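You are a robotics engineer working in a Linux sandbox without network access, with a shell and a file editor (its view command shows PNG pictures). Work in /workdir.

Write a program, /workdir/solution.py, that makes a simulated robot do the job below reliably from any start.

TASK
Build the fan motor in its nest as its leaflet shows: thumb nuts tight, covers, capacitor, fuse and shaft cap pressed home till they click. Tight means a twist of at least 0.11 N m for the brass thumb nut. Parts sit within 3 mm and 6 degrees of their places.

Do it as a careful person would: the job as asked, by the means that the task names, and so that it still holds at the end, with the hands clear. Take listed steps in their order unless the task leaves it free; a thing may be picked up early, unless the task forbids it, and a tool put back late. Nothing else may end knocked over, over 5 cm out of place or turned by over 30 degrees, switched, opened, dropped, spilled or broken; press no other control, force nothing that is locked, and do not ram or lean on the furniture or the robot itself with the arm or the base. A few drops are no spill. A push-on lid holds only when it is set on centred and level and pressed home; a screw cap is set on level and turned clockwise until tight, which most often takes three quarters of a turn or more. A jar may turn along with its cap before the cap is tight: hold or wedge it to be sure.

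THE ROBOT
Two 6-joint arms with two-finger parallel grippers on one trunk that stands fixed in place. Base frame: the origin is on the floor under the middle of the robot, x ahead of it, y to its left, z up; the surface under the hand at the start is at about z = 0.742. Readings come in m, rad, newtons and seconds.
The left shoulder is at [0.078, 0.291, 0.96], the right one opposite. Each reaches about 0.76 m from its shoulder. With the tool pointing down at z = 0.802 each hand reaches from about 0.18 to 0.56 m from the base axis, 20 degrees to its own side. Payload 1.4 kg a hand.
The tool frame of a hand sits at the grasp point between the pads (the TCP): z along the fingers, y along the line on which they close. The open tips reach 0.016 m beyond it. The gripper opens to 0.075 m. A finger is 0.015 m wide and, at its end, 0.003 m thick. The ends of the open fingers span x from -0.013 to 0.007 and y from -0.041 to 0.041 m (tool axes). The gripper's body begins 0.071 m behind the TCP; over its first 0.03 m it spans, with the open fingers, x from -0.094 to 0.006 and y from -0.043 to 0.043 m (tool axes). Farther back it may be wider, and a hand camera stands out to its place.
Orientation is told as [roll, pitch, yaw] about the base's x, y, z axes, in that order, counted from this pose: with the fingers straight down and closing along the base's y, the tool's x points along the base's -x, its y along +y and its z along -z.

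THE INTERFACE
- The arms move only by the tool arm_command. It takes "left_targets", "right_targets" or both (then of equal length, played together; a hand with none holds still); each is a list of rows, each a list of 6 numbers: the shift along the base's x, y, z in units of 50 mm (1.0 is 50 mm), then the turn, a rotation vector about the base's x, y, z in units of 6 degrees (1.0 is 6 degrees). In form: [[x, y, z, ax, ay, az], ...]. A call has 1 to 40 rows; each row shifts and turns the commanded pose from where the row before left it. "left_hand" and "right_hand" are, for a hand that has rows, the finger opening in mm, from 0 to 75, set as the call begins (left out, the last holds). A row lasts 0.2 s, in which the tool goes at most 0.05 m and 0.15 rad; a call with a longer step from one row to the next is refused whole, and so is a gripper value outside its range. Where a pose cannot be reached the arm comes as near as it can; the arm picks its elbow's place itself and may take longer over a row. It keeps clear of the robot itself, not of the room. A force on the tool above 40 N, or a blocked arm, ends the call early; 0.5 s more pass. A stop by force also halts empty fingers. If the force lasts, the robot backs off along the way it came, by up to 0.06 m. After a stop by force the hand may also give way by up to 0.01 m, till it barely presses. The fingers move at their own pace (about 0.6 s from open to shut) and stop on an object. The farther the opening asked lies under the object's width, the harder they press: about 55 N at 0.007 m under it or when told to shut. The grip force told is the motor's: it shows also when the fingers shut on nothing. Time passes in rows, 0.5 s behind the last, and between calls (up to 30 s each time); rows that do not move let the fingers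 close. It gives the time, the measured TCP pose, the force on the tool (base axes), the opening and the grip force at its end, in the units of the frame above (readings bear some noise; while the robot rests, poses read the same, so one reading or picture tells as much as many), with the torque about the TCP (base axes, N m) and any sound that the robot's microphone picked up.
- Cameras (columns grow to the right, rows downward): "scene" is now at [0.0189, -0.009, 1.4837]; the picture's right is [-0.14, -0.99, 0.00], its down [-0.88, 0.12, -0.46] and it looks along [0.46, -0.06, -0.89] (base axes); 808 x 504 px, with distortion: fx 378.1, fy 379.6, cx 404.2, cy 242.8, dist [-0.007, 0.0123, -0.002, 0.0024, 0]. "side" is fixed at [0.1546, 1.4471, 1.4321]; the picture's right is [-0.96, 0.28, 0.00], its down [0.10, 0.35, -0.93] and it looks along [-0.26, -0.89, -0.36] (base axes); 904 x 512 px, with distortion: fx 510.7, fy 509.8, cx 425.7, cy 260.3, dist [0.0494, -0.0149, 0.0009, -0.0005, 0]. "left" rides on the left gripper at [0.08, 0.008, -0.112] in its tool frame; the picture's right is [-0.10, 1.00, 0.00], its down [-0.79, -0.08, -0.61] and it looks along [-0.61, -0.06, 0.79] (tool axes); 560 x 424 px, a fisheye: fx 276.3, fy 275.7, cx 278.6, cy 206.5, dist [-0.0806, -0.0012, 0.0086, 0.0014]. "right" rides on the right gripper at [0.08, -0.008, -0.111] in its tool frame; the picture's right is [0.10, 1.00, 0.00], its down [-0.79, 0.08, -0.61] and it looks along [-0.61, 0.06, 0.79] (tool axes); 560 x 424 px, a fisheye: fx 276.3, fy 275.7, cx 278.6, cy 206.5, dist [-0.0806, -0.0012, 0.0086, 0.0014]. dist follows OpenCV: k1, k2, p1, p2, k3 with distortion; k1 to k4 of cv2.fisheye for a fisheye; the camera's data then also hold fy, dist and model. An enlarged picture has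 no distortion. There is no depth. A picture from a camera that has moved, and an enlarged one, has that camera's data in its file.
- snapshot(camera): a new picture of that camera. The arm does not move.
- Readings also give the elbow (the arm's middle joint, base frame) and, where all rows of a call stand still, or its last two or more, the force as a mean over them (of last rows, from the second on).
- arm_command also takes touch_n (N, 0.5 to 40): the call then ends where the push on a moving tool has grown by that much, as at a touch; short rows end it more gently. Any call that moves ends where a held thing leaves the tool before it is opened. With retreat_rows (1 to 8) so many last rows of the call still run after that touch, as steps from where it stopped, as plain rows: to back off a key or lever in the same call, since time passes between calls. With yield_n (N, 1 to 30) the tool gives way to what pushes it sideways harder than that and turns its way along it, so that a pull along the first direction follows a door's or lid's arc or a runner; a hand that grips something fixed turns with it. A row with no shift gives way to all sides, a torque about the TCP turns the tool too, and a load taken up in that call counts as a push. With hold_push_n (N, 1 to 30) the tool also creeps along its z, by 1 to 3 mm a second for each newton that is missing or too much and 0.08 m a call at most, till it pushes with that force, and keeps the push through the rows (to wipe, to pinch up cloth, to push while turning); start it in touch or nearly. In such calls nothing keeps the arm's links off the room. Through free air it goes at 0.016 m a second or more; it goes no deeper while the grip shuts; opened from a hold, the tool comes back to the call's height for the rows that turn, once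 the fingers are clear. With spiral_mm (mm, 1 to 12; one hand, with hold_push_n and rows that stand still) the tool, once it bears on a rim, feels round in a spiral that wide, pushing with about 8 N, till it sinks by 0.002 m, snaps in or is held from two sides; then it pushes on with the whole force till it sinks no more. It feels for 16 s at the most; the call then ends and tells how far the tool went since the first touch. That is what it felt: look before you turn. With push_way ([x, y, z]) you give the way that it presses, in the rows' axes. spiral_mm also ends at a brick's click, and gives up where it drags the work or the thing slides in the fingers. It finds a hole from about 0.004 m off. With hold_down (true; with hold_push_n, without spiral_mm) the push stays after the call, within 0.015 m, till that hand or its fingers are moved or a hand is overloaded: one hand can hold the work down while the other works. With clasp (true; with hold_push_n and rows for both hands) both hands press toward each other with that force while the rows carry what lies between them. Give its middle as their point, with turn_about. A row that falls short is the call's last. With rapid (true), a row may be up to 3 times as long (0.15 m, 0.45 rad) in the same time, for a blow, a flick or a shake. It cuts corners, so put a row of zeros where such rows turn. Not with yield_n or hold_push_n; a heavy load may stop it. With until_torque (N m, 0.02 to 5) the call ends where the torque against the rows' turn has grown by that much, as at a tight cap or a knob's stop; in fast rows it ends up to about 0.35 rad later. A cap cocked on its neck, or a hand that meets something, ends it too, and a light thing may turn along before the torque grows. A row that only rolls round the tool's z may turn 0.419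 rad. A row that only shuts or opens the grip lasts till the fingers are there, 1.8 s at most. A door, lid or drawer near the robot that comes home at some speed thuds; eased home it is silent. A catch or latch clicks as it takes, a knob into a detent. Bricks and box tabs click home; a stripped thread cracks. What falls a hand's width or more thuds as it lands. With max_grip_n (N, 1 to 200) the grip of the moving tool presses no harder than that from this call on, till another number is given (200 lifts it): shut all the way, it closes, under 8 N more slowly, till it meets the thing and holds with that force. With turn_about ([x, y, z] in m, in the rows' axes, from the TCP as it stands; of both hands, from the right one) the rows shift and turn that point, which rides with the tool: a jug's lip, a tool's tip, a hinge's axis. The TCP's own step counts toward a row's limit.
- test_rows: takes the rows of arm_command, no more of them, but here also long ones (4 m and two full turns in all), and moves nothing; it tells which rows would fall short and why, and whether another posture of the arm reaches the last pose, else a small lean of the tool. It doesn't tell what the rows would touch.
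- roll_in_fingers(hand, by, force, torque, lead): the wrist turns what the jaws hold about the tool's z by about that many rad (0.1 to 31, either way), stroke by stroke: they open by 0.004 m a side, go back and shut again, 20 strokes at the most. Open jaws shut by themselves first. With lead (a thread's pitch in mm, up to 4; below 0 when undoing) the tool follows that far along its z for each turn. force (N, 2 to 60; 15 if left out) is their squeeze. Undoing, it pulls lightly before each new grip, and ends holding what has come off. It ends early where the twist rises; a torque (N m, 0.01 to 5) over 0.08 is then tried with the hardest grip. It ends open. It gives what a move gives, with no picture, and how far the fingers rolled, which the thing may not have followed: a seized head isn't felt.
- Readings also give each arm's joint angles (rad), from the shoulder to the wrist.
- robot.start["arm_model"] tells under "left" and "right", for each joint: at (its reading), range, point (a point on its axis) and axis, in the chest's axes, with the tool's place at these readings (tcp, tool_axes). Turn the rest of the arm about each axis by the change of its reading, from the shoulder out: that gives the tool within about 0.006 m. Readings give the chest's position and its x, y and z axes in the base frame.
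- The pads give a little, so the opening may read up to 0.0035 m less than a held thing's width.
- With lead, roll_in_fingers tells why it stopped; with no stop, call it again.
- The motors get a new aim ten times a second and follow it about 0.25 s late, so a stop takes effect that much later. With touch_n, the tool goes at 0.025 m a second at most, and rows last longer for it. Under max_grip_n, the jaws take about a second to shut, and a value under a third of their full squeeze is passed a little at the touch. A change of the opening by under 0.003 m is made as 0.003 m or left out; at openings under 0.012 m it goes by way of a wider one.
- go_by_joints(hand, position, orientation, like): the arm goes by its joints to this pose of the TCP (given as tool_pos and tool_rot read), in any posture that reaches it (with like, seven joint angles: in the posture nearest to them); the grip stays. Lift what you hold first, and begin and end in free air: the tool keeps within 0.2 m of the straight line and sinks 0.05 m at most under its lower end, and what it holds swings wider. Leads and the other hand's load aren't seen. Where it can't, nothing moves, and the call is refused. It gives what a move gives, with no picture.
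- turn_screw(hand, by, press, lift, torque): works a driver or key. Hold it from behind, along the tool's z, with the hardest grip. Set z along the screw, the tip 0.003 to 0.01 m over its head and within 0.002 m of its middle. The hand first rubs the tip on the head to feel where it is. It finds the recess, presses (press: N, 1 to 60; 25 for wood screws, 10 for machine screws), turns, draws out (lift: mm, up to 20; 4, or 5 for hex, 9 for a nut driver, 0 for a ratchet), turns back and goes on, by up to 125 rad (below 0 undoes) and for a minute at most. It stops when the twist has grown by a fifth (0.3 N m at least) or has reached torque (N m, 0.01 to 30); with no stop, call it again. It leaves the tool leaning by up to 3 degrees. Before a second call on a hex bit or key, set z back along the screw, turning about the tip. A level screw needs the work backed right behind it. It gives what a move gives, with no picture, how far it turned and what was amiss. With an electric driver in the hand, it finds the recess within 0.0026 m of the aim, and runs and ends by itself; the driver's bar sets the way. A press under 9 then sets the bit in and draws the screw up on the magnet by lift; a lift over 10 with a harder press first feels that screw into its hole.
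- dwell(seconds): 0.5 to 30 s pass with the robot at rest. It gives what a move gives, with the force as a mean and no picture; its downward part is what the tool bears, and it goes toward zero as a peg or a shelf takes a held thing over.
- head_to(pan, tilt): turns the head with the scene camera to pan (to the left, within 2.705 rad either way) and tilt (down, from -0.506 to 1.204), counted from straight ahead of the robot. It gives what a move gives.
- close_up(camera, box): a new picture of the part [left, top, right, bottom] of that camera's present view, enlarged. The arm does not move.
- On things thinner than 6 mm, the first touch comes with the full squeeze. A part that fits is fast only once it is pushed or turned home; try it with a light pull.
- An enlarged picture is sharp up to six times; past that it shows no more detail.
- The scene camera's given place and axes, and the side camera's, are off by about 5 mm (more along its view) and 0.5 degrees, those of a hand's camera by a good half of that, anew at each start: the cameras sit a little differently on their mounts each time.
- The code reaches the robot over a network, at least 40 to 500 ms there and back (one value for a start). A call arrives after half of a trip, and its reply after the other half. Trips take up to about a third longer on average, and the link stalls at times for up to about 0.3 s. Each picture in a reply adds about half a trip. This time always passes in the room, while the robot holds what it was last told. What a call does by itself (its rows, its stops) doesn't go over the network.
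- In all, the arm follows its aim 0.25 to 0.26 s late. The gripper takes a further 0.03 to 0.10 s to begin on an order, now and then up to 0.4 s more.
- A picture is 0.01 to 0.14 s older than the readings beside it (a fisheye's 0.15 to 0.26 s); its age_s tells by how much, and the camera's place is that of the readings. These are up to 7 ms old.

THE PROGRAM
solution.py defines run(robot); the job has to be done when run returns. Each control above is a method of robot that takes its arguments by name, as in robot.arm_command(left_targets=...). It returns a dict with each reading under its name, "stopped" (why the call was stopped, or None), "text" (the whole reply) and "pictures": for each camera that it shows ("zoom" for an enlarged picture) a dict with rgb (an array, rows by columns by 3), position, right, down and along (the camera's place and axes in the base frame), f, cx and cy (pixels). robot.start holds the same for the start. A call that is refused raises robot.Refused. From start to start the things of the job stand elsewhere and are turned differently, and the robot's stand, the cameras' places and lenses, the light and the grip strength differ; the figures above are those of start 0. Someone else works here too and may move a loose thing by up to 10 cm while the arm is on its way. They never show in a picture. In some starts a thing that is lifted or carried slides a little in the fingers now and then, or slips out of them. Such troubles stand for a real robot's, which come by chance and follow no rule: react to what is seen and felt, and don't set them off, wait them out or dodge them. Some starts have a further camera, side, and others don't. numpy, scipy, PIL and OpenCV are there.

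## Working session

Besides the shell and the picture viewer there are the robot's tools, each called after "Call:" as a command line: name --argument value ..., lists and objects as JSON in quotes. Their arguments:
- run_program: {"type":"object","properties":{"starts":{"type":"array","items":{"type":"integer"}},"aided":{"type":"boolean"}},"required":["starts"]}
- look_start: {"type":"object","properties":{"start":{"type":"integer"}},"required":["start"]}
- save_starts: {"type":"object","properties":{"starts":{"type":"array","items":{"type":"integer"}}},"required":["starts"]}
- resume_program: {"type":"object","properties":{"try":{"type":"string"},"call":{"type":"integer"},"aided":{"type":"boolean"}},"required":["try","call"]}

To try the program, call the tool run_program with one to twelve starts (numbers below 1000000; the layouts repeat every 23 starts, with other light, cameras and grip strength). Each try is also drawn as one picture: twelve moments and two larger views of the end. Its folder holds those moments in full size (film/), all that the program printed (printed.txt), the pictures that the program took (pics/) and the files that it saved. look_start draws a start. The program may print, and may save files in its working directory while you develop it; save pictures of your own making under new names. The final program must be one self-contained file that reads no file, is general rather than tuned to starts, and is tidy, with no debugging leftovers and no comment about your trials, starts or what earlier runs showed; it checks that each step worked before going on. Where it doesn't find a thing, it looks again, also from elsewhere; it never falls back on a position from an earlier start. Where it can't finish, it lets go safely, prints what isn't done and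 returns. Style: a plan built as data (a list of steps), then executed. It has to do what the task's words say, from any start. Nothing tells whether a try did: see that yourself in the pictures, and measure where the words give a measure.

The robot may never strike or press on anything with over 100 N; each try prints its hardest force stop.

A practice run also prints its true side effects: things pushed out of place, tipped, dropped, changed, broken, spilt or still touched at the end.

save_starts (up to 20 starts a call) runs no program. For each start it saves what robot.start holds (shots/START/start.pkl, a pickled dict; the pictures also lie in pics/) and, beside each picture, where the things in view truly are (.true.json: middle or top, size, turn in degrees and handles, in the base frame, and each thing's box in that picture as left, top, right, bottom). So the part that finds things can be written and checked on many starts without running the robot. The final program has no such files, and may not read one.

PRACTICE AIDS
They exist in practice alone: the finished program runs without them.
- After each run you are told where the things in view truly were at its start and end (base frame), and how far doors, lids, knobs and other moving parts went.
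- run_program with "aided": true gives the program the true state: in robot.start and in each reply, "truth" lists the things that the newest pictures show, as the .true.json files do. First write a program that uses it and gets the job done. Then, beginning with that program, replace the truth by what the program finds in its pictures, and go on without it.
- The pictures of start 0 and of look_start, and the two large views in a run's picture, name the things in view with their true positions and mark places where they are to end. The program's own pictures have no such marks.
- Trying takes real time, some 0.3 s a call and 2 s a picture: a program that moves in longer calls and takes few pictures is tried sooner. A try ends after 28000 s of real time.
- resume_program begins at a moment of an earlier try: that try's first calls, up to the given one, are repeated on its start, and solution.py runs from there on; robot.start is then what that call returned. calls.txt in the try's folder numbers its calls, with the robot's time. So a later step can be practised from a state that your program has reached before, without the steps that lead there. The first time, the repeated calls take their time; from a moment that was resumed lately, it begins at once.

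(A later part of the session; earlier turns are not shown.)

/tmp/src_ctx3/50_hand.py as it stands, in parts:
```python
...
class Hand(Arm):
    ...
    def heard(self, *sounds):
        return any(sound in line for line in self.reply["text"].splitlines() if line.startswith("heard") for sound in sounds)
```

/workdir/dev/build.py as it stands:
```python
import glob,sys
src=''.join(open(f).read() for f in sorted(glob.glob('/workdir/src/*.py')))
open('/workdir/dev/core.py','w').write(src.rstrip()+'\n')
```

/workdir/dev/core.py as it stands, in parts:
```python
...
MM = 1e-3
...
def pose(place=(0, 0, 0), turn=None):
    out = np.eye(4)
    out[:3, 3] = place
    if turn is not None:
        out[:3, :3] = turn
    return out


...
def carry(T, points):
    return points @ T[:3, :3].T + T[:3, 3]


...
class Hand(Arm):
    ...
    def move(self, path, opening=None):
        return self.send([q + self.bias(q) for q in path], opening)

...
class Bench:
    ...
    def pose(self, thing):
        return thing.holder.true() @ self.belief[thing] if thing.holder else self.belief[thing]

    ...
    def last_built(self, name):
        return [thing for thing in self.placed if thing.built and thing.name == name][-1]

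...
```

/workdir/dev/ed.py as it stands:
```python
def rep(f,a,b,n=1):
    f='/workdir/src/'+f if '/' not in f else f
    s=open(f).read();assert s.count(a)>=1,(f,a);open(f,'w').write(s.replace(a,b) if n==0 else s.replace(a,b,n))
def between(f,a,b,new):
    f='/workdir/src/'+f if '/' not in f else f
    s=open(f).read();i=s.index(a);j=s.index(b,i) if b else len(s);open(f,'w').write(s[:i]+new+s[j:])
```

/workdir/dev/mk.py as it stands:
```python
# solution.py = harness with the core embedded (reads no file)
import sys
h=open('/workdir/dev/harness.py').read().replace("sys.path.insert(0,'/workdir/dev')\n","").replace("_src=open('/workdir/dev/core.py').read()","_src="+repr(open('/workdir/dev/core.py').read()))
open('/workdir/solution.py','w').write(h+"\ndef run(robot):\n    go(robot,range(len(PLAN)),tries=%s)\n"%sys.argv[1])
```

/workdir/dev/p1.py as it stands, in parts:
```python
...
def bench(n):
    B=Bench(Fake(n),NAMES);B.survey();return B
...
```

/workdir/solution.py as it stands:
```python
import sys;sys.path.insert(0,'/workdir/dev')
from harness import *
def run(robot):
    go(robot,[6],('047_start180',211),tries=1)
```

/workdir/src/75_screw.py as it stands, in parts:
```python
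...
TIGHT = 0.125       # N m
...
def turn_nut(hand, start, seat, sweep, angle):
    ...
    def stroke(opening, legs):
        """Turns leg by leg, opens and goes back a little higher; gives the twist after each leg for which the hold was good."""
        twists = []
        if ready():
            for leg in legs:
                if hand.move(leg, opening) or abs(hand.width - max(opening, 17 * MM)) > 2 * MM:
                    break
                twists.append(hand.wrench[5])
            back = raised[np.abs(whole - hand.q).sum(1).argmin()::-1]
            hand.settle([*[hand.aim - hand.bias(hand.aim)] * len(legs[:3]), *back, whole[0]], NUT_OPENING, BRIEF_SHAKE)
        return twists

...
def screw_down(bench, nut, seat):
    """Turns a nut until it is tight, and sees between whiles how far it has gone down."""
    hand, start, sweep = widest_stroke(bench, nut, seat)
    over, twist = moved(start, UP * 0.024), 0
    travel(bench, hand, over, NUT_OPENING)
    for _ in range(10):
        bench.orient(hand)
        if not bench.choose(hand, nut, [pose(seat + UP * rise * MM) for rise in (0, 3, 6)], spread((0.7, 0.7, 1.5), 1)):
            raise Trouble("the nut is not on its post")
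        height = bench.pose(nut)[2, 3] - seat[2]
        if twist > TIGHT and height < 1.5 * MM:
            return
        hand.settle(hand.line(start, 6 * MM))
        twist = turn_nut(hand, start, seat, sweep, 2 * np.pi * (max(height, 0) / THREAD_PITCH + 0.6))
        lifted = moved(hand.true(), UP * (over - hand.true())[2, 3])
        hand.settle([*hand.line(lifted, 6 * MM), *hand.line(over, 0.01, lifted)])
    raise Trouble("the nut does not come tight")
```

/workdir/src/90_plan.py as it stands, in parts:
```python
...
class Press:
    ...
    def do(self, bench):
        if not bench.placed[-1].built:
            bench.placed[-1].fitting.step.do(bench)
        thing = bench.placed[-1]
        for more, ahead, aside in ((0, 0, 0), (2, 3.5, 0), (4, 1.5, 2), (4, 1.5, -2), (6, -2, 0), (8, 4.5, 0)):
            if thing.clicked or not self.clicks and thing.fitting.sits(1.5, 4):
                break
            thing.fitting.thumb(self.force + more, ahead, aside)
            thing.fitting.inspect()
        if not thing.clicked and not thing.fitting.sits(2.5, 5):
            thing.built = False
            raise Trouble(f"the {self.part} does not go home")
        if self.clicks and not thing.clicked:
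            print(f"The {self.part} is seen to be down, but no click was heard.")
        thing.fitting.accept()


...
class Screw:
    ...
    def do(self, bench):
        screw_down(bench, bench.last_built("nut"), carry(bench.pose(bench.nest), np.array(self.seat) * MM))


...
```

```bash
cd /workdir; cd dev; python - <<'E'
from ed import *
rep('75_screw.py','''                if hand.move(leg, opening) or abs(hand.width - max(opening, 17 * MM)) > 2 * MM:
''','''                if hand.move(leg, opening) or abs(hand.width - max(opening, 17.3 * MM)) > 2 * MM:
''')
rep('75_screw.py','''        if twist > TIGHT and height < 1.5 * MM:
            return
''','''        if twist > TIGHT and height < 1.5 * MM:
            return twist
''')
rep('75_screw.py','and sees between whiles how far it has gone down."""','and sees between whiles how far it has gone down; gives the twist that it bears."""')
rep('90_plan.py','''        screw_down(bench, bench.last_built("nut"), carry(bench.pose(bench.nest), np.array(self.seat) * MM))
''','''        twist = screw_down(bench, bench.last_built("nut"), carry(bench.pose(bench.nest), np.array(self.seat) * MM))
        print(f"A thumb nut is tight at {twist:.2f} N m.")
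''')
rep('90_plan.py','''        if self.clicks and not thing.clicked:
            print(f"The {self.part} is seen to be down, but no click was heard.")
''','''        if self.clicks:
            print(f"The {self.part}", "has clicked home." if thing.clicked else "is seen to be down, but no click was heard.")
''')
E
cd ..; python dev/build.py; grep "turn_nut.stroke\|measure.stroke" runs/051_start173/log.txt runs/047_start16[138]/log.txt runs/047_start17[145]/log.txt | grep -o "w[0-9.]* g[0-9]*" | sort | uniq -c | sort -k2 | awk '{printf "%s:%s/%s ",$1,$2,$3}'; cd dev; (timeout 500 python dry.py 19 2>&1 | tail -5) & (timeout 500 python dry.py 4 2>&1 | tail -5); wait
```

```text
1:w16.0/g52 9:w16.2/g58 1:w16.3/g52 11:w16.3/g54 1:w16.3/g55 2:w16.3/g58 11:w16.4/g52 2:w16.4/g55 25:w16.4/g58 6:w16.4/g59 41:w16.5/g52 1:w16.5/g53 1:w16.5/g54 28:w16.5/g55 4:w16.5/g56 8:w16.5/g57 131:w16.5/g58 5:w16.5/g59 1:w16.6/g51 93:w16.6/g52 7:w16.6/g53 151:w16.6/g54 29:w16.6/g55 3:w16.6/g56 2:w16.6/g57 83:w16.6/g58 1:w16.6/g59 4:w16.7/g51 133:w16.7/g52 4:w16.7/g53 4:w16.7/g54 35:w16.7/g55 2:w16.7/g56 1:w16.7/g58 9:w16.7/g59 2:w16.7/g60 1:w16.8/g51 22:w16.8/g52 1:w16.8/g53 1:w16.8/g54 10:w16.8/g55 1:w16.8/g56 5:w16.8/g57 111:w16.8/g58 5:w16.8/g59 1:w16.9/g51 19:w16.9/g52 1:w16.9/g53 3:w16.9/g55 9:w16.9/g58 6:w17.0/g16 13:w17.0/g17 1:w17.0/g18 11:w17.0/g54 1:w17.4/g17 12:w25.7/g0 13:w25.9/g0 5:w26.0/g0 24:w26.4/g0 37:w26.5/g0 36:w26.6/g0 37:w26.7/g0 1:w26.8/g1 A thumb nut is tight at 0.20 N m.
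A thumb nut is tight at 0.20 N m.
The blue cover is seen to be down, but no click was heard.
The shaft cap is seen to be down, but no click was heard.
19 0:5/0 1:26/0 2:32/0 3:175/4 4:172/0 5:128/3 6:172/0 7:57/0 8:0/0 9:44/1 10:0/0 11:45/4 12:172/0 13:46/1 14:0/0 15:0/1 16:41/0 17:45/0 18:45/0 19:45/0 20:39/0 21:50/0 22:40/0 23:55/0 24:46/0 25:71/0 26:48/0 27:54/0 28:60/0 29:0/0 30:44/0 31:0/0 32:53/0 33:172/0 34:83/2 35:171/0 36:0/0 total 2243 1004
A thumb nut is tight at 0.20 N m.
A thumb nut is tight at 0.20 N m.
The blue cover is seen to be down, but no click was heard.
The shaft cap is seen to be down, but no click was heard.
4 0:7/0 1:25/0 2:32/0 3:184/6 4:172/0 5:133/3 6:172/0 7:52/0 8:0/0 9:44/2 10:0/0 11:57/5 12:172/0 13:41/1 14:0/0 15:35/2 16:40/0 17:49/0 18:46/0 19:44/0 20:40/0 21:57/0 22:39/0 23:60/0 24:43/0 25:61/0 26:38/0 27:63/0 28:55/0 29:0/0 30:41/0 31:0/0 32:53/0 33:172/0 34:52/1 35:172/0 36:0/0 total 2255 1012
```

```bash
cd /workdir && python dev/build.py && python dev/mk.py 5 && wc -l solution.py && tail -30 solution.py
```

```text
125 solution.py
    G.R=Proxy(robot);k=-1;skip=None
    try:
        if state:
            import glob
            st=load(sorted(glob.glob(f'/workdir/runs/{state[0]}*/state_*_{state[1]}.pkl'))[-1])
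            if st:
                f=C.fetch
                def once(*a,**kw): C.fetch=f;return st
                C.fetch=once
            if fix:fix(G.B)
        else: G.B=C.Bench(G.R,[s.part for s in PLAN if isinstance(s,Place)])
        for k in steps:
            G.k=k
            if k==skip:continue
            if C.fetch.__name__!='once':save('s%02d'%k)
            log('==== STEP',k,PLAN[k]);open('mem.txt','a').write('%d cpu %.0f peak %.0f\n'%(k,time.process_time(),__import__('resource').getrusage(0).ru_maxrss/1024))
            if not C.perform(G.B,PLAN[k]):
                print('GAVE UP at',k,PLAN[k],'call',G.n)
                if k not in(3,4,5,6,15,21,23,25,27,33,34):break
                skip=k+1 if k in(3,5,33) else None
        save('s%02d'%(k+1))
        if extra:extra(G.B)
        else:
            with tolerated():C.clear_hands(G.B)
        print('done',G.n,'calls')
    except Exception as e:
        log(traceback.format_exc());print('FAIL at call',G.n,repr(e)[:200])

def run(robot):
    go(robot,range(len(PLAN)),tries=5)
```

Call:
run_program --starts '[185,187,188,190,192,193,195,199,200,202,203,205]'

```text
start 185: the program ran to its end; ended at 2959 s after 1152 calls; force stops 0; side effects: none; picture: runs/056_start185/film.png
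truly, at the start (base frame, m): stator middle [0.46, -0.099, 0.763], turned -90.0 degrees; rotor middle [0.549, -0.159, 0.809], turned 102.0 degrees; front motor shield middle [0.439, -0.493, 0.756], turned -91.0 degrees; bronze bush middle [0.639, -0.151, 0.752], turned -9.0 degrees; felt ring middle [0.353, -0.089, 0.75], turned 30.0 degrees; red spacer middle [0.408, -0.177, 0.748], turned 99.0 degrees; bronze bush middle [0.363, -0.144, 0.752], turned 163.0 degrees; felt ring middle [0.309, -0.17, 0.75], turned 104.0 degrees; red spacer middle [0.333, -0.331, 0.748], turned 177.0 degrees; brass thumb nut middle [0.302, -0.062, 0.749], turned -168.0 degrees; brass thumb nut middle [0.401, -0.326, 0.749], turned 125.0 degrees; brass thumb nut middle [0.287, -0.279, 0.749], turned 118.0 degrees; brass thumb nut middle [0.633, -0.482, 0.749], turned -5.0 degrees; black bearing cover middle [0.366, -0.256, 0.754], turned -30.0 degrees; blue bearing cover middle [0.584, -0.386, 0.754], turned -119.0 degrees; black capacitor middle [0.322, -0.446, 0.751], turned 88.0 degrees
truly, at the end (base frame, m): stator middle [0.49, -0.285, 0.801], turned -91.0 degrees; rotor middle [0.491, -0.284, 0.824], turned 89.0 degrees; front motor shield middle [0.491, -0.285, 0.824], turned -90.0 degrees; bronze bush middle [0.491, -0.285, 0.839], turned 35.0 degrees; felt ring middle [0.491, -0.284, 0.837], turned -16.0 degrees; red spacer middle [0.49, -0.284, 0.784], turned 114.0 degrees; bronze bush middle [0.49, -0.284, 0.765], turned 177.0 degrees; felt ring middle [0.49, -0.284, 0.763], turned 75.0 degrees; red spacer middle [0.491, -0.284, 0.817], turned -153.0 degrees; brass thumb nut middle [0.458, -0.316, 0.836], turned 66.0 degrees; brass thumb nut middle [0.521, -0.316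, 0.836], turned 83.0 degrees; brass thumb nut middle [0.522, -0.253, 0.836], turned 40.0 degrees; brass thumb nut middle [0.459, -0.253, 0.836], turned -2.0 degrees; black bearing cover middle [0.49, -0.284, 0.768], turned -31.0 degrees; blue bearing cover middle [0.491, -0.285, 0.841], turned -118.0 degrees; black capacitor middle [0.49, -0.35, 0.77], turned 90.0 degrees
done 1152 calls

start 187: the program ran to its end; ended at 1116 s after 473 calls; force stops 0; side effects: none; picture: runs/056_start187/film.png
truly, at the start (base frame, m): stator middle [0.432, 0.137, 0.763], turned -84.0 degrees; rotor middle [0.608, -0.015, 0.809], turned -176.0 degrees; front motor shield middle [0.414, -0.22, 0.756], turned -89.0 degrees; bronze bush middle [0.462, -0.15, 0.752], turned -112.0 degrees; felt ring middle [0.524, 0.123, 0.75], turned 88.0 degrees; red spacer middle [0.287, -0.162, 0.748], turned -127.0 degrees; bronze bush middle [0.617, 0.148, 0.752], turned -107.0 degrees; felt ring middle [0.316, 0.068, 0.75], turned 142.0 degrees; red spacer middle [0.62, 0.1, 0.748], turned 92.0 degrees; brass thumb nut middle [0.484, -0.286, 0.749], turned -50.0 degrees; brass thumb nut middle [0.571, -0.147, 0.749], turned 25.0 degrees; brass thumb nut middle [0.63, -0.151, 0.749], turned -51.0 degrees; brass thumb nut middle [0.398, -0.029, 0.749], turned 22.0 degrees; black bearing cover middle [0.333, -0.005, 0.754], turned -45.0 degrees; blue bearing cover middle [0.281, -0.3, 0.754], turned 118.0 degrees; black capacitor middle [0.295, -0.224, 0.751], turned 93.0 degrees
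truly, at the end (base frame, m): stator middle [0.489, -0.034, 0.801], turned -90.0 degrees; rotor middle [0.664, -0.036, 0.777], turned 178.0 degrees; front motor shield middle [0.414, -0.22, 0.756], turned -89.0 degrees; bronze bush middle [0.489, -0.034, 0.765], turned -82.0 degrees; felt ring middle [0.489, -0.034, 0.763], turned 134.0 degrees; red spacer middle [0.287, -0.162, 0.748], turned -127.0 degrees; bronze bush middle [0.617, 0.148, 0.752], turned -107.0 degrees; felt ring middle [0.316, 0.068, 0.75], turned 142.0 degrees; red spacer middle [0.489, -0.033, 0.784], turned 62.0 degrees; brass thumb nut middle [0.484, -0.286, 0.749], turned -50.0 degrees; brass thumb nut middle [0.571, -0.147, 0.749], turned 25.0 degrees; brass thumb nut middle [0.63, -0.151, 0.749], turned -51.0 degrees; brass thumb nut middle [0.398, -0.029, 0.749], turned 22.0 degrees; black bearing cover middle [0.489, -0.034, 0.768], turned -15.0 degrees; blue bearing cover middle [0.281, -0.3, 0.754], turned 118.0 degrees; black capacitor middle [0.489, -0.1, 0.77], turned 91.0 degrees
GAVE UP at 17 set the rotor in call 473
done 473 calls

start 188: the program ran to its end; ended at 2668 s after 1154 calls; force stops 0; side effects: none; picture: runs/056_start188/film.png
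truly, at the start (base frame, m): stator middle [0.46, -0.099, 0.763], turned -90.0 degrees; rotor middle [0.334, -0.63, 0.765], turned 152.0 degrees; front motor shield middle [0.449, -0.467, 0.756], turned 170.0 degrees; bronze bush middle [0.321, -0.239, 0.752], turned 117.0 degrees; felt ring middle [0.615, -0.283, 0.75], turned 70.0 degrees; red spacer middle [0.372, -0.259, 0.748], turned -75.0 degrees; bronze bush middle [0.655, -0.222, 0.752], turned 100.0 degrees; felt ring middle [0.578, -0.346, 0.75], turned 113.0 degrees; red spacer middle [0.31, -0.194, 0.748], turned -63.0 degrees; brass thumb nut middle [0.32, -0.076, 0.749], turned 109.0 degrees; brass thumb nut middle [0.361, -0.376, 0.749], turned 115.0 degrees; brass thumb nut middle [0.374, -0.319, 0.749], turned 29.0 degrees; brass thumb nut middle [0.534, -0.541, 0.749], turned 155.0 degrees; black bearing cover middle [0.637, -0.156, 0.754], turned 81.0 degrees; blue bearing cover middle [0.38, -0.193, 0.754], turned -174.0 degrees; black capacitor middle [0.324, -0.327, 0.751], turned -94.0 degrees
truly, at the end (base frame, m): stator middle [0.489, -0.284, 0.801], turned 90.0 degrees; rotor middle [0.489, -0.284, 0.824], turned -99.0 degrees; front motor shield middle [0.489, -0.283, 0.824], turned 180.0 degrees; bronze bush middle [0.489, -0.284, 0.765], turned 117.0 degrees; felt ring middle [0.489, -0.283, 0.837], turned 21.0 degrees; red spacer middle [0.489, -0.284, 0.784], turned -177.0 degrees; bronze bush middle [0.489, -0.284, 0.839], turned 86.0 degrees; felt ring middle [0.49, -0.283, 0.763], turned 172.0 degrees; red spacer middle [0.49, -0.284, 0.817], turned -138.0 degrees; brass thumb nut middle [0.458, -0.315, 0.836], turned 8.0 degrees; brass thumb nut middle [0.521, -0.252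, 0.836], turned 118.0 degrees; brass thumb nut middle [0.521, -0.315, 0.836], turned 64.0 degrees; brass thumb nut middle [0.458, -0.252, 0.836], turned -168.0 degrees; black bearing cover middle [0.49, -0.284, 0.768], turned 171.0 degrees; blue bearing cover middle [0.489, -0.283, 0.841], turned 171.0 degrees; black capacitor middle [0.49, -0.35, 0.77], turned 90.0 degrees
done 1154 calls

start 190: the program ran to its end; ended at 2769 s after 1101 calls; force stops 0; side effects: none; picture: runs/056_start190/film.png
truly, at the start (base frame, m): stator middle [0.352, 0.282, 0.763], turned -47.0 degrees; rotor middle [0.648, 0.073, 0.764], turned -134.0 degrees; front motor shield middle [0.563, -0.113, 0.756], turned 144.0 degrees; bronze bush middle [0.281, 0.112, 0.752], turned 156.0 degrees; felt ring middle [0.314, 0.181, 0.75], turned 121.0 degrees; red spacer middle [0.304, 0.029, 0.748], turned 77.0 degrees; bronze bush middle [0.245, 0.089, 0.752], turned 72.0 degrees; felt ring middle [0.333, -0.052, 0.75], turned 29.0 degrees; red spacer middle [0.543, 0.015, 0.748], turned 14.0 degrees; brass thumb nut middle [0.249, 0.151, 0.749], turned -76.0 degrees; brass thumb nut middle [0.489, -0.227, 0.749], turned 14.0 degrees; brass thumb nut middle [0.593, 0.133, 0.749], turned -39.0 degrees; brass thumb nut middle [0.456, -0.164, 0.749], turned 147.0 degrees; black bearing cover middle [0.411, -0.109, 0.754], turned 120.0 degrees; blue bearing cover middle [0.485, -0.04, 0.754], turned 151.0 degrees; black capacitor middle [0.391, -0.013, 0.751], turned 23.0 degrees
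truly, at the end (base frame, m): stator middle [0.441, 0.11, 0.801], turned -45.0 degrees; rotor middle [0.441, 0.11, 0.824], turned -34.0 degrees; front motor shield middle [0.441, 0.11, 0.824], turned 135.0 degrees; bronze bush middle [0.441, 0.111, 0.765], turned -129.0 degrees; felt ring middle [0.441, 0.11, 0.763], turned 104.0 degrees; red spacer middle [0.44, 0.111, 0.817], turned 90.0 degrees; bronze bush middle [0.44, 0.111, 0.839], turned 87.0 degrees; felt ring middle [0.44, 0.111, 0.837], turned 57.0 degrees; red spacer middle [0.441, 0.111, 0.784], turned -2.0 degrees; brass thumb nut middle [0.442, 0.155, 0.836], turned -32.0 degrees; brass thumb nut middle [0.441, 0.066, 0.836], turned 37.0 degrees; brass thumb nut middle [0.486, 0.11, 0.836], turned -67.0 degrees; brass thumb nut middle [0.397, 0.111, 0.836], turned 131.0 degrees; black bearing cover middle [0.441, 0.11, 0.768], turned 179.0 degrees; blue bearing cover middle [0.441, 0.11, 0.841], turned 151.0 degrees; black capacitor middle [0.488, 0.063, 0.77], turned -46.0 degrees
done 1101 calls

start 192: the program ran to its end; ended at 2979 s after 1294 calls; force stops 0; side effects: none; picture: runs/056_start192/film.png
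truly, at the start (base frame, m): stator middle [0.544, 0.117, 0.763], turned -114.0 degrees; rotor middle [0.611, -0.262, 0.809], turned -133.0 degrees; front motor shield middle [0.472, -0.286, 0.756], turned -108.0 degrees; bronze bush middle [0.483, 0.028, 0.752], turned 119.0 degrees; felt ring middle [0.35, 0.1, 0.75], turned 65.0 degrees; red spacer middle [0.652, 0.048, 0.748], turned 165.0 degrees; bronze bush middle [0.453, -0.067, 0.752], turned 0.0 degrees; felt ring middle [0.381, -0.299, 0.75], turned 59.0 degrees; red spacer middle [0.438, 0.09, 0.748], turned 52.0 degrees; brass thumb nut middle [0.362, -0.195, 0.749], turned 79.0 degrees; brass thumb nut middle [0.442, 0.027, 0.749], turned 154.0 degrees; brass thumb nut middle [0.565, -0.341, 0.749], turned 22.0 degrees; brass thumb nut middle [0.354, -0.096, 0.749], turned -120.0 degrees; black bearing cover middle [0.404, -0.043, 0.754], turned 84.0 degrees; blue bearing cover middle [0.427, -0.137, 0.754], turned -158.0 degrees; black capacitor middle [0.644, -0.174, 0.751], turned 63.0 degrees
truly, at the end (base frame, m): stator middle [0.54, -0.084, 0.801], turned -90.0 degrees; rotor middle [0.54, -0.084, 0.824], turned -101.0 degrees; front motor shield middle [0.54, -0.084, 0.824], turned -90.0 degrees; bronze bush middle [0.54, -0.084, 0.839], turned 118.0 degrees; felt ring middle [0.54, -0.084, 0.763], turned 61.0 degrees; red spacer middle [0.54, -0.085, 0.784], turned 121.0 degrees; bronze bush middle [0.54, -0.085, 0.765], turned 30.0 degrees; felt ring middle [0.54, -0.084, 0.837], turned 89.0 degrees; red spacer middle [0.54, -0.084, 0.817], turned 39.0 degrees; brass thumb nut middle [0.508, -0.053, 0.836], turned 65.0 degrees; brass thumb nut middle [0.572, -0.116, 0.836], turned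 102.0 degrees; brass thumb nut middle [0.509, -0.116, 0.836], turned 29.0 degrees; brass thumb nut middle [0.571, -0.053, 0.836], turned -152.0 degrees; black bearing cover middle [0.54, -0.084, 0.768], turned 96.0 degrees; blue bearing cover middle [0.54, -0.084, 0.841], turned -158.0 degrees; black capacitor middle [0.54, -0.15, 0.77], turned 91.0 degrees
done 1294 calls

start 193: the program ran to its end; ended at 2999 s after 1137 calls; force stops 0; side effects: none; picture: runs/056_start193/film.png
truly, at the start (base frame, m): stator middle [0.366, 0.235, 0.763], turned 24.0 degrees; rotor middle [0.708, -0.008, 0.809], turned 77.0 degrees; front motor shield middle [0.496, -0.106, 0.756], turned 145.0 degrees; bronze bush middle [0.274, 0.031, 0.752], turned -172.0 degrees; felt ring middle [0.303, 0.087, 0.75], turned -76.0 degrees; red spacer middle [0.253, 0.171, 0.748], turned 132.0 degrees; bronze bush middle [0.225, 0.139, 0.752], turned 165.0 degrees; felt ring middle [0.55, 0.172, 0.75], turned 27.0 degrees; red spacer middle [0.41, -0.061, 0.748], turned 177.0 degrees; brass thumb nut middle [0.589, 0.075, 0.749], turned -138.0 degrees; brass thumb nut middle [0.69, -0.053, 0.749], turned 71.0 degrees; brass thumb nut middle [0.594, -0.155, 0.749], turned 66.0 degrees; brass thumb nut middle [0.456, -0.206, 0.749], turned -157.0 degrees; black bearing cover middle [0.317, -0.028, 0.754], turned -153.0 degrees; blue bearing cover middle [0.361, 0.038, 0.754], turned 25.0 degrees; black capacitor middle [0.444, 0.003, 0.751], turned 38.0 degrees
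truly, at the end (base frame, m): stator middle [0.476, 0.074, 0.801], turned -45.0 degrees; rotor middle [0.476, 0.075, 0.824], turned 91.0 degrees; front motor shield middle [0.476, 0.075, 0.824], turned 135.0 degrees; bronze bush middle [0.476, 0.075, 0.765], turned -98.0 degrees; felt ring middle [0.476, 0.075, 0.837], turned -46.0 degrees; red spacer middle [0.476, 0.074, 0.817], turned 55.0 degrees; bronze bush middle [0.476, 0.075, 0.839], turned -75.0 degrees; felt ring middle [0.477, 0.075, 0.763], turned 7.0 degrees; red spacer middle [0.476, 0.075, 0.784], turned -137.0 degrees; brass thumb nut middle [0.521, 0.074, 0.836], turned 179.0 degrees; brass thumb nut middle [0.477, 0.119, 0.836], turned 46.0 degrees; brass thumb nut middle [0.432, 0.075, 0.836], turned 80.0 degrees; brass thumb nut middle [0.476, 0.03, 0.836], turned -146.0 degrees; black bearing cover middle [0.477, 0.075, 0.768], turned -77.0 degrees; blue bearing cover middle [0.476, 0.075, 0.841], turned 41.0 degrees; black capacitor middle [0.523, 0.028, 0.77], turned -46.0 degrees
done 1137 calls

start 195: the program ran to its end; ended at 2568 s after 1092 calls; force stops 0; side effects: none; picture: runs/056_start195/film.png
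truly, at the start (base frame, m): stator middle [0.46, 0.251, 0.763], turned -90.0 degrees; rotor middle [0.53, -0.242, 0.764], turned 166.0 degrees; front motor shield middle [0.455, -0.127, 0.756], turned -83.0 degrees; bronze bush middle [0.628, 0.172, 0.752], turned -173.0 degrees; felt ring middle [0.329, 0.1, 0.75], turned -54.0 degrees; red spacer middle [0.381, 0.271, 0.748], turned -122.0 degrees; bronze bush middle [0.326, -0.084, 0.752], turned 142.0 degrees; felt ring middle [0.329, 0.194, 0.75], turned 92.0 degrees; red spacer middle [0.34, 0.034, 0.748], turned 138.0 degrees; brass thumb nut middle [0.377, -0.157, 0.749], turned -131.0 degrees; brass thumb nut middle [0.416, 0.033, 0.749], turned 175.0 degrees; brass thumb nut middle [0.486, -0.053, 0.749], turned -30.0 degrees; brass thumb nut middle [0.501, -0.224, 0.749], turned 32.0 degrees; black bearing cover middle [0.392, 0.167, 0.754], turned 14.0 degrees; blue bearing cover middle [0.623, 0.01, 0.754], turned 157.0 degrees; black capacitor middle [0.334, -0.033, 0.751], turned -21.0 degrees
truly, at the end (base frame, m): stator middle [0.489, 0.066, 0.801], turned -90.0 degrees; rotor middle [0.489, 0.066, 0.824], turned -86.0 degrees; front motor shield middle [0.49, 0.066, 0.824], turned -90.0 degrees; bronze bush middle [0.489, 0.066, 0.765], turned 156.0 degrees; felt ring middle [0.49, 0.066, 0.763], turned -128.0 degrees; red spacer middle [0.49, 0.066, 0.817], turned -135.0 degrees; bronze bush middle [0.489, 0.066, 0.839], turned 158.0 degrees; felt ring middle [0.49, 0.066, 0.837], turned 91.0 degrees; red spacer middle [0.489, 0.066, 0.784], turned 132.0 degrees; brass thumb nut middle [0.458, 0.097, 0.836], turned -132.0 degrees; brass thumb nut middle [0.521, 0.034, 0.836], turned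 173.0 degrees; brass thumb nut middle [0.521, 0.097, 0.836], turned -67.0 degrees; brass thumb nut middle [0.458, 0.034, 0.836], turned 22.0 degrees; black bearing cover middle [0.489, 0.066, 0.768], turned -28.0 degrees; blue bearing cover middle [0.49, 0.066, 0.841], turned 173.0 degrees; black capacitor middle [0.489, 0.0, 0.77], turned 91.0 degrees
done 1092 calls

start 199: the program ran to its end; ended at 2883 s after 1162 calls; force stops 0; side effects: none; picture: runs/056_start199/film.png
truly, at the start (base frame, m): stator middle [0.482, 0.192, 0.763], turned -45.0 degrees; rotor middle [0.297, -0.248, 0.809], turned -176.0 degrees; front motor shield middle [0.415, -0.2, 0.756], turned -91.0 degrees; bronze bush middle [0.582, 0.044, 0.752], turned 1.0 degrees; felt ring middle [0.301, 0.161, 0.75], turned -62.0 degrees; red spacer middle [0.299, -0.1, 0.748], turned -43.0 degrees; bronze bush middle [0.45, 0.108, 0.752], turned 124.0 degrees; felt ring middle [0.575, -0.031, 0.75], turned 145.0 degrees; red spacer middle [0.364, 0.114, 0.748], turned -115.0 degrees; brass thumb nut middle [0.556, -0.306, 0.749], turned 25.0 degrees; brass thumb nut middle [0.294, -0.216, 0.749], turned 160.0 degrees; brass thumb nut middle [0.354, -0.306, 0.749], turned 114.0 degrees; brass thumb nut middle [0.387, 0.024, 0.749], turned 6.0 degrees; black bearing cover middle [0.319, 0.047, 0.754], turned -82.0 degrees; blue bearing cover middle [0.366, -0.088, 0.754], turned 0.0 degrees; black capacitor middle [0.573, -0.155, 0.751], turned -65.0 degrees
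truly, at the end (base frame, m): stator middle [0.49, -0.034, 0.801], turned 0.0 degrees; rotor middle [0.491, -0.034, 0.824], turned -162.0 degrees; front motor shield middle [0.49, -0.035, 0.824], turned -90.0 degrees; bronze bush middle [0.49, -0.034, 0.765], turned 1.0 degrees; felt ring middle [0.49, -0.034, 0.837], turned -99.0 degrees; red spacer middle [0.49, -0.034, 0.817], turned -88.0 degrees; bronze bush middle [0.49, -0.035, 0.839], turned 139.0 degrees; felt ring middle [0.491, -0.034, 0.763], turned -169.0 degrees; red spacer middle [0.49, -0.034, 0.784], turned -126.0 degrees; brass thumb nut middle [0.459, -0.003, 0.836], turned 42.0 degrees; brass thumb nut middle [0.522, -0.003, 0.836], turned 160.0 degrees; brass thumb nut middle [0.459, -0.066, 0.836], turned 121.0 degrees; brass thumb nut middle [0.522, -0.066, 0.836], turned -37.0 degrees; black bearing cover middle [0.49, -0.034, 0.768], turned -81.0 degrees; blue bearing cover middle [0.49, -0.035, 0.841], turned 0.0 degrees; black capacitor middle [0.49, -0.1, 0.77], turned -90.0 degrees
done 1162 calls

start 200: the program ran to its end; ended at 3434 s after 1379 calls; force stops 0; side effects: none; picture: runs/056_start200/film.png
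truly, at the start (base frame, m): stator middle [0.327, 0.041, 0.763], turned -38.0 degrees; rotor middle [0.436, -0.218, 0.809], turned -66.0 degrees; front motor shield middle [0.554, -0.226, 0.756], turned 129.0 degrees; bronze bush middle [0.444, 0.098, 0.752], turned -81.0 degrees; felt ring middle [0.417, 0.173, 0.75], turned 34.0 degrees; red spacer middle [0.351, -0.106, 0.748], turned 106.0 degrees; bronze bush middle [0.316, -0.057, 0.752], turned -88.0 degrees; felt ring middle [0.246, -0.009, 0.75], turned 51.0 degrees; red spacer middle [0.308, -0.134, 0.748], turned 170.0 degrees; brass thumb nut middle [0.564, 0.043, 0.749], turned -158.0 degrees; brass thumb nut middle [0.445, -0.107, 0.749], turned -122.0 degrees; brass thumb nut middle [0.599, -0.172, 0.749], turned 139.0 degrees; brass thumb nut middle [0.499, -0.15, 0.749], turned -137.0 degrees; black bearing cover middle [0.657, -0.046, 0.754], turned 74.0 degrees; blue bearing cover middle [0.378, -0.036, 0.754], turned 178.0 degrees; black capacitor middle [0.392, -0.149, 0.751], turned 46.0 degrees
truly, at the end (base frame, m): stator middle [0.512, -0.031, 0.801], turned -45.0 degrees; rotor middle [0.513, -0.032, 0.824], turned -50.0 degrees; front motor shield middle [0.513, -0.032, 0.824], turned 135.0 degrees; bronze bush middle [0.513, -0.032, 0.766], turned -126.0 degrees; felt ring middle [0.513, -0.032, 0.763], turned -22.0 degrees; red spacer middle [0.513, -0.031, 0.784], turned 75.0 degrees; bronze bush middle [0.513, -0.032, 0.839], turned -88.0 degrees; felt ring middle [0.513, -0.032, 0.837], turned -8.0 degrees; red spacer middle [0.512, -0.032, 0.817], turned 125.0 degrees; brass thumb nut middle [0.557, -0.031, 0.836], turned -178.0 degrees; brass thumb nut middle [0.513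, 0.013, 0.836], turned -125.0 degrees; brass thumb nut middle [0.513, -0.076, 0.836], turned 93.0 degrees; brass thumb nut middle [0.468, -0.031, 0.836], turned -165.0 degrees; black bearing cover middle [0.513, -0.031, 0.768], turned 154.0 degrees; blue bearing cover middle [0.513, -0.032, 0.841], turned 163.0 degrees; black capacitor middle [0.559, -0.078, 0.77], turned -45.0 degrees
done 1379 calls

start 202: the program ran to its end; ended at 3152 s after 1428 calls; force stops 0; side effects: none; picture: runs/056_start202/film.png
truly, at the start (base frame, m): stator middle [0.414, 0.256, 0.763], turned 65.0 degrees; rotor middle [0.356, -0.184, 0.809], turned -9.0 degrees; front motor shield middle [0.389, -0.079, 0.756], turned -101.0 degrees; bronze bush middle [0.298, 0.255, 0.752], turned 101.0 degrees; felt ring middle [0.414, 0.029, 0.75], turned -94.0 degrees; red spacer middle [0.301, 0.099, 0.748], turned 35.0 degrees; bronze bush middle [0.508, 0.226, 0.752], turned 99.0 degrees; felt ring middle [0.582, 0.208, 0.75], turned -102.0 degrees; red spacer middle [0.345, 0.0, 0.748], turned 67.0 degrees; brass thumb nut middle [0.607, 0.091, 0.749], turned 85.0 degrees; brass thumb nut middle [0.305, 0.005, 0.749], turned 155.0 degrees; brass thumb nut middle [0.388, 0.161, 0.749], turned -72.0 degrees; brass thumb nut middle [0.332, 0.195, 0.749], turned 126.0 degrees; black bearing cover middle [0.399, 0.103, 0.754], turned -41.0 degrees; blue bearing cover middle [0.579, -0.042, 0.754], turned -178.0 degrees; black capacitor middle [0.283, -0.057, 0.751], turned -180.0 degrees
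truly, at the end (base frame, m): stator middle [0.489, 0.066, 0.801], turned 90.0 degrees; rotor middle [0.49, 0.066, 0.824], turned 21.0 degrees; front motor shield middle [0.49, 0.066, 0.824], turned -91.0 degrees; bronze bush middle [0.489, 0.066, 0.839], turned 147.0 degrees; felt ring middle [0.49, 0.066, 0.763], turned -97.0 degrees; red spacer middle [0.489, 0.066, 0.817], turned 66.0 degrees; bronze bush middle [0.49, 0.066, 0.765], turned 69.0 degrees; felt ring middle [0.49, 0.066, 0.837], turned -116.0 degrees; red spacer middle [0.489, 0.066, 0.784], turned 72.0 degrees; brass thumb nut middle [0.521, 0.034, 0.836], turned 69.0 degrees; brass thumb nut middle [0.459, 0.097, 0.836], turned 135.0 degrees; brass thumb nut middle [0.522, 0.097, 0.836], turned -103.0 degrees; brass thumb nut middle [0.458, 0.034, 0.836], turned 92.0 degrees; black bearing cover middle [0.49, 0.066, 0.768], turned -72.0 degrees; blue bearing cover middle [0.49, 0.066, 0.841], turned -163.0 degrees; black capacitor middle [0.489, 0.0, 0.77], turned 90.0 degrees
done 1428 calls

start 203: the program ran to its end; ended at 3363 s after 1411 calls; force stops 0; side effects: none; picture: runs/056_start203/film.png
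truly, at the start (base frame, m): stator middle [0.453, 0.304, 0.763], turned 54.0 degrees; rotor middle [0.778, 0.018, 0.809], turned 125.0 degrees; front motor shield middle [0.648, 0.024, 0.756], turned -55.0 degrees; bronze bush middle [0.431, 0.214, 0.752], turned -35.0 degrees; felt ring middle [0.281, 0.205, 0.75], turned 135.0 degrees; red spacer middle [0.682, 0.176, 0.748], turned -28.0 degrees; bronze bush middle [0.431, 0.047, 0.752], turned -85.0 degrees; felt ring middle [0.369, 0.245, 0.75], turned -98.0 degrees; red spacer middle [0.403, 0.003, 0.748], turned 124.0 degrees; brass thumb nut middle [0.638, 0.206, 0.749], turned -12.0 degrees; brass thumb nut middle [0.664, -0.142, 0.749], turned -113.0 degrees; brass thumb nut middle [0.612, -0.136, 0.749], turned 41.0 degrees; brass thumb nut middle [0.435, -0.018, 0.749], turned -52.0 degrees; black bearing cover middle [0.303, 0.134, 0.754], turned -169.0 degrees; blue bearing cover middle [0.459, 0.107, 0.754], turned -2.0 degrees; black capacitor middle [0.545, -0.008, 0.751], turned 151.0 degrees
truly, at the end (base frame, m): stator middle [0.547, 0.146, 0.801], turned 45.0 degrees; rotor middle [0.547, 0.145, 0.824], turned 103.0 degrees; front motor shield middle [0.548, 0.146, 0.824], turned -46.0 degrees; bronze bush middle [0.547, 0.145, 0.765], turned -20.0 degrees; felt ring middle [0.548, 0.146, 0.837], turned -165.0 degrees; red spacer middle [0.548, 0.145, 0.784], turned 14.0 degrees; bronze bush middle [0.547, 0.145, 0.839], turned -70.0 degrees; felt ring middle [0.547, 0.146, 0.763], turned 22.0 degrees; red spacer middle [0.547, 0.145, 0.817], turned 153.0 degrees; brass thumb nut middle [0.592, 0.145, 0.836], turned 0.0 degrees; brass thumb nut middle [0.547, 0.101, 0.836], turned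 -124.0 degrees; brass thumb nut middle [0.503, 0.145, 0.836], turned 31.0 degrees; brass thumb nut middle [0.548, 0.19, 0.836], turned -64.0 degrees; black bearing cover middle [0.547, 0.145, 0.768], turned -64.0 degrees; blue bearing cover middle [0.548, 0.146, 0.841], turned -47.0 degrees; black capacitor middle [0.594, 0.098, 0.77], turned 135.0 degrees
done 1411 calls

start 205: the program ran to its end; ended at 3044 s after 1223 calls; force stops 0; side effects: none; picture: runs/056_start205/film.png
truly, at the start (base frame, m): stator middle [0.452, 0.342, 0.763], turned -149.0 degrees; rotor middle [0.576, 0.24, 0.809], turned 150.0 degrees; front motor shield middle [0.597, 0.04, 0.756], turned -116.0 degrees; bronze bush middle [0.362, 0.328, 0.752], turned -134.0 degrees; felt ring middle [0.258, 0.239, 0.75], turned -105.0 degrees; red spacer middle [0.427, 0.027, 0.748], turned -2.0 degrees; bronze bush middle [0.453, -0.079, 0.752], turned 3.0 degrees; felt ring middle [0.384, 0.238, 0.75], turned -36.0 degrees; red spacer middle [0.666, 0.221, 0.748], turned 65.0 degrees; brass thumb nut middle [0.293, 0.121, 0.749], turned -33.0 degrees; brass thumb nut middle [0.538, -0.051, 0.749], turned -20.0 degrees; brass thumb nut middle [0.319, 0.191, 0.749], turned -176.0 degrees; brass thumb nut middle [0.445, 0.063, 0.749], turned 24.0 degrees; black bearing cover middle [0.368, 0.141, 0.754], turned -137.0 degrees; blue bearing cover middle [0.343, 0.065, 0.754], turned 177.0 degrees; black capacitor middle [0.659, -0.041, 0.751], turned 148.0 degrees
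truly, at the end (base frame, m): stator middle [0.512, 0.181, 0.801], turned 135.0 degrees; rotor middle [0.512, 0.181, 0.824], turned 135.0 degrees; front motor shield middle [0.512, 0.181, 0.824], turned -135.0 degrees; bronze bush middle [0.512, 0.181, 0.765], turned 135.0 degrees; felt ring middle [0.512, 0.181, 0.837], turned -46.0 degrees; red spacer middle [0.513, 0.181, 0.784], turned -58.0 degrees; bronze bush middle [0.511, 0.181, 0.839], turned 111.0 degrees; felt ring middle [0.513, 0.181, 0.763], turned -172.0 degrees; red spacer middle [0.511, 0.181, 0.817], turned 66.0 degrees; brass thumb nut middle [0.468, 0.181, 0.836], turned -8.0 degrees; brass thumb nut middle [0.512, 0.136, 0.836], turned -45.0 degrees; brass thumb nut middle [0.513, 0.226, 0.836], turned 179.0 degrees; brass thumb nut middle [0.557, 0.181, 0.836], turned 3.0 degrees; black bearing cover middle [0.513, 0.181, 0.768], turned -166.0 degrees; blue bearing cover middle [0.512, 0.181, 0.841], turned -153.0 degrees; black capacitor middle [0.559, 0.134, 0.77], turned 134.0 degrees
done 1223 calls
```

```bash
cd /workdir && for s in 185 187 188 190 192 193 195 199 200 202 203 205; do echo "== $s snaps $(grep -c snap runs/056_start$s/calls.txt) / $(grep -c snap runs/056_start$s/log.txt 2>/dev/null)"; cat runs/056_start$s/printed.txt | cut -c1-160; done; ls runs/056_start187 | head -50
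```

```text
== 185 snaps 0 / 5
done 1152 calls
== 187 snaps 0 / 3
GAVE UP at 17 set the rotor in call 473
done 473 calls
== 188 snaps 0 / 5
done 1154 calls
== 190 snaps 0 / 5
done 1101 calls
== 192 snaps 0 / 5
done 1294 calls
== 193 snaps 0 / 5
done 1137 calls
== 195 snaps 0 / 5
done 1092 calls
== 199 snaps 0 / 5
done 1162 calls
== 200 snaps 0 / 5
done 1379 calls
== 202 snaps 0 / 5
done 1428 calls
== 203 snaps 0 / 5
done 1411 calls
== 205 snaps 0 / 5
done 1223 calls
anchor.txt
calls.txt
core_used.py
film
film.png
log.txt
look_103.jpg
look_104.jpg
look_109.jpg
look_11.jpg
look_116.jpg
look_119.jpg
look_127.jpg
look_14.jpg
look_141.jpg
look_143.jpg
look_150.jpg
look_154.jpg
look_163.jpg
look_165.jpg
look_17.jpg
look_173.jpg
look_176.jpg
look_177.jpg
look_182.jpg
look_183.jpg
look_185.jpg
look_186.jpg
look_188.jpg
look_189.jpg
look_202.jpg
look_203.jpg
look_206.jpg
look_208.jpg
look_215.jpg
look_218.jpg
look_219.jpg
look_224.jpg
look_225.jpg
look_23.jpg
look_239.jpg
look_240.jpg
look_245.jpg
look_247.jpg
look_249.jpg
look_257.jpg
look_26.jpg
look_260.jpg
look_261.jpg
look_263.jpg
```

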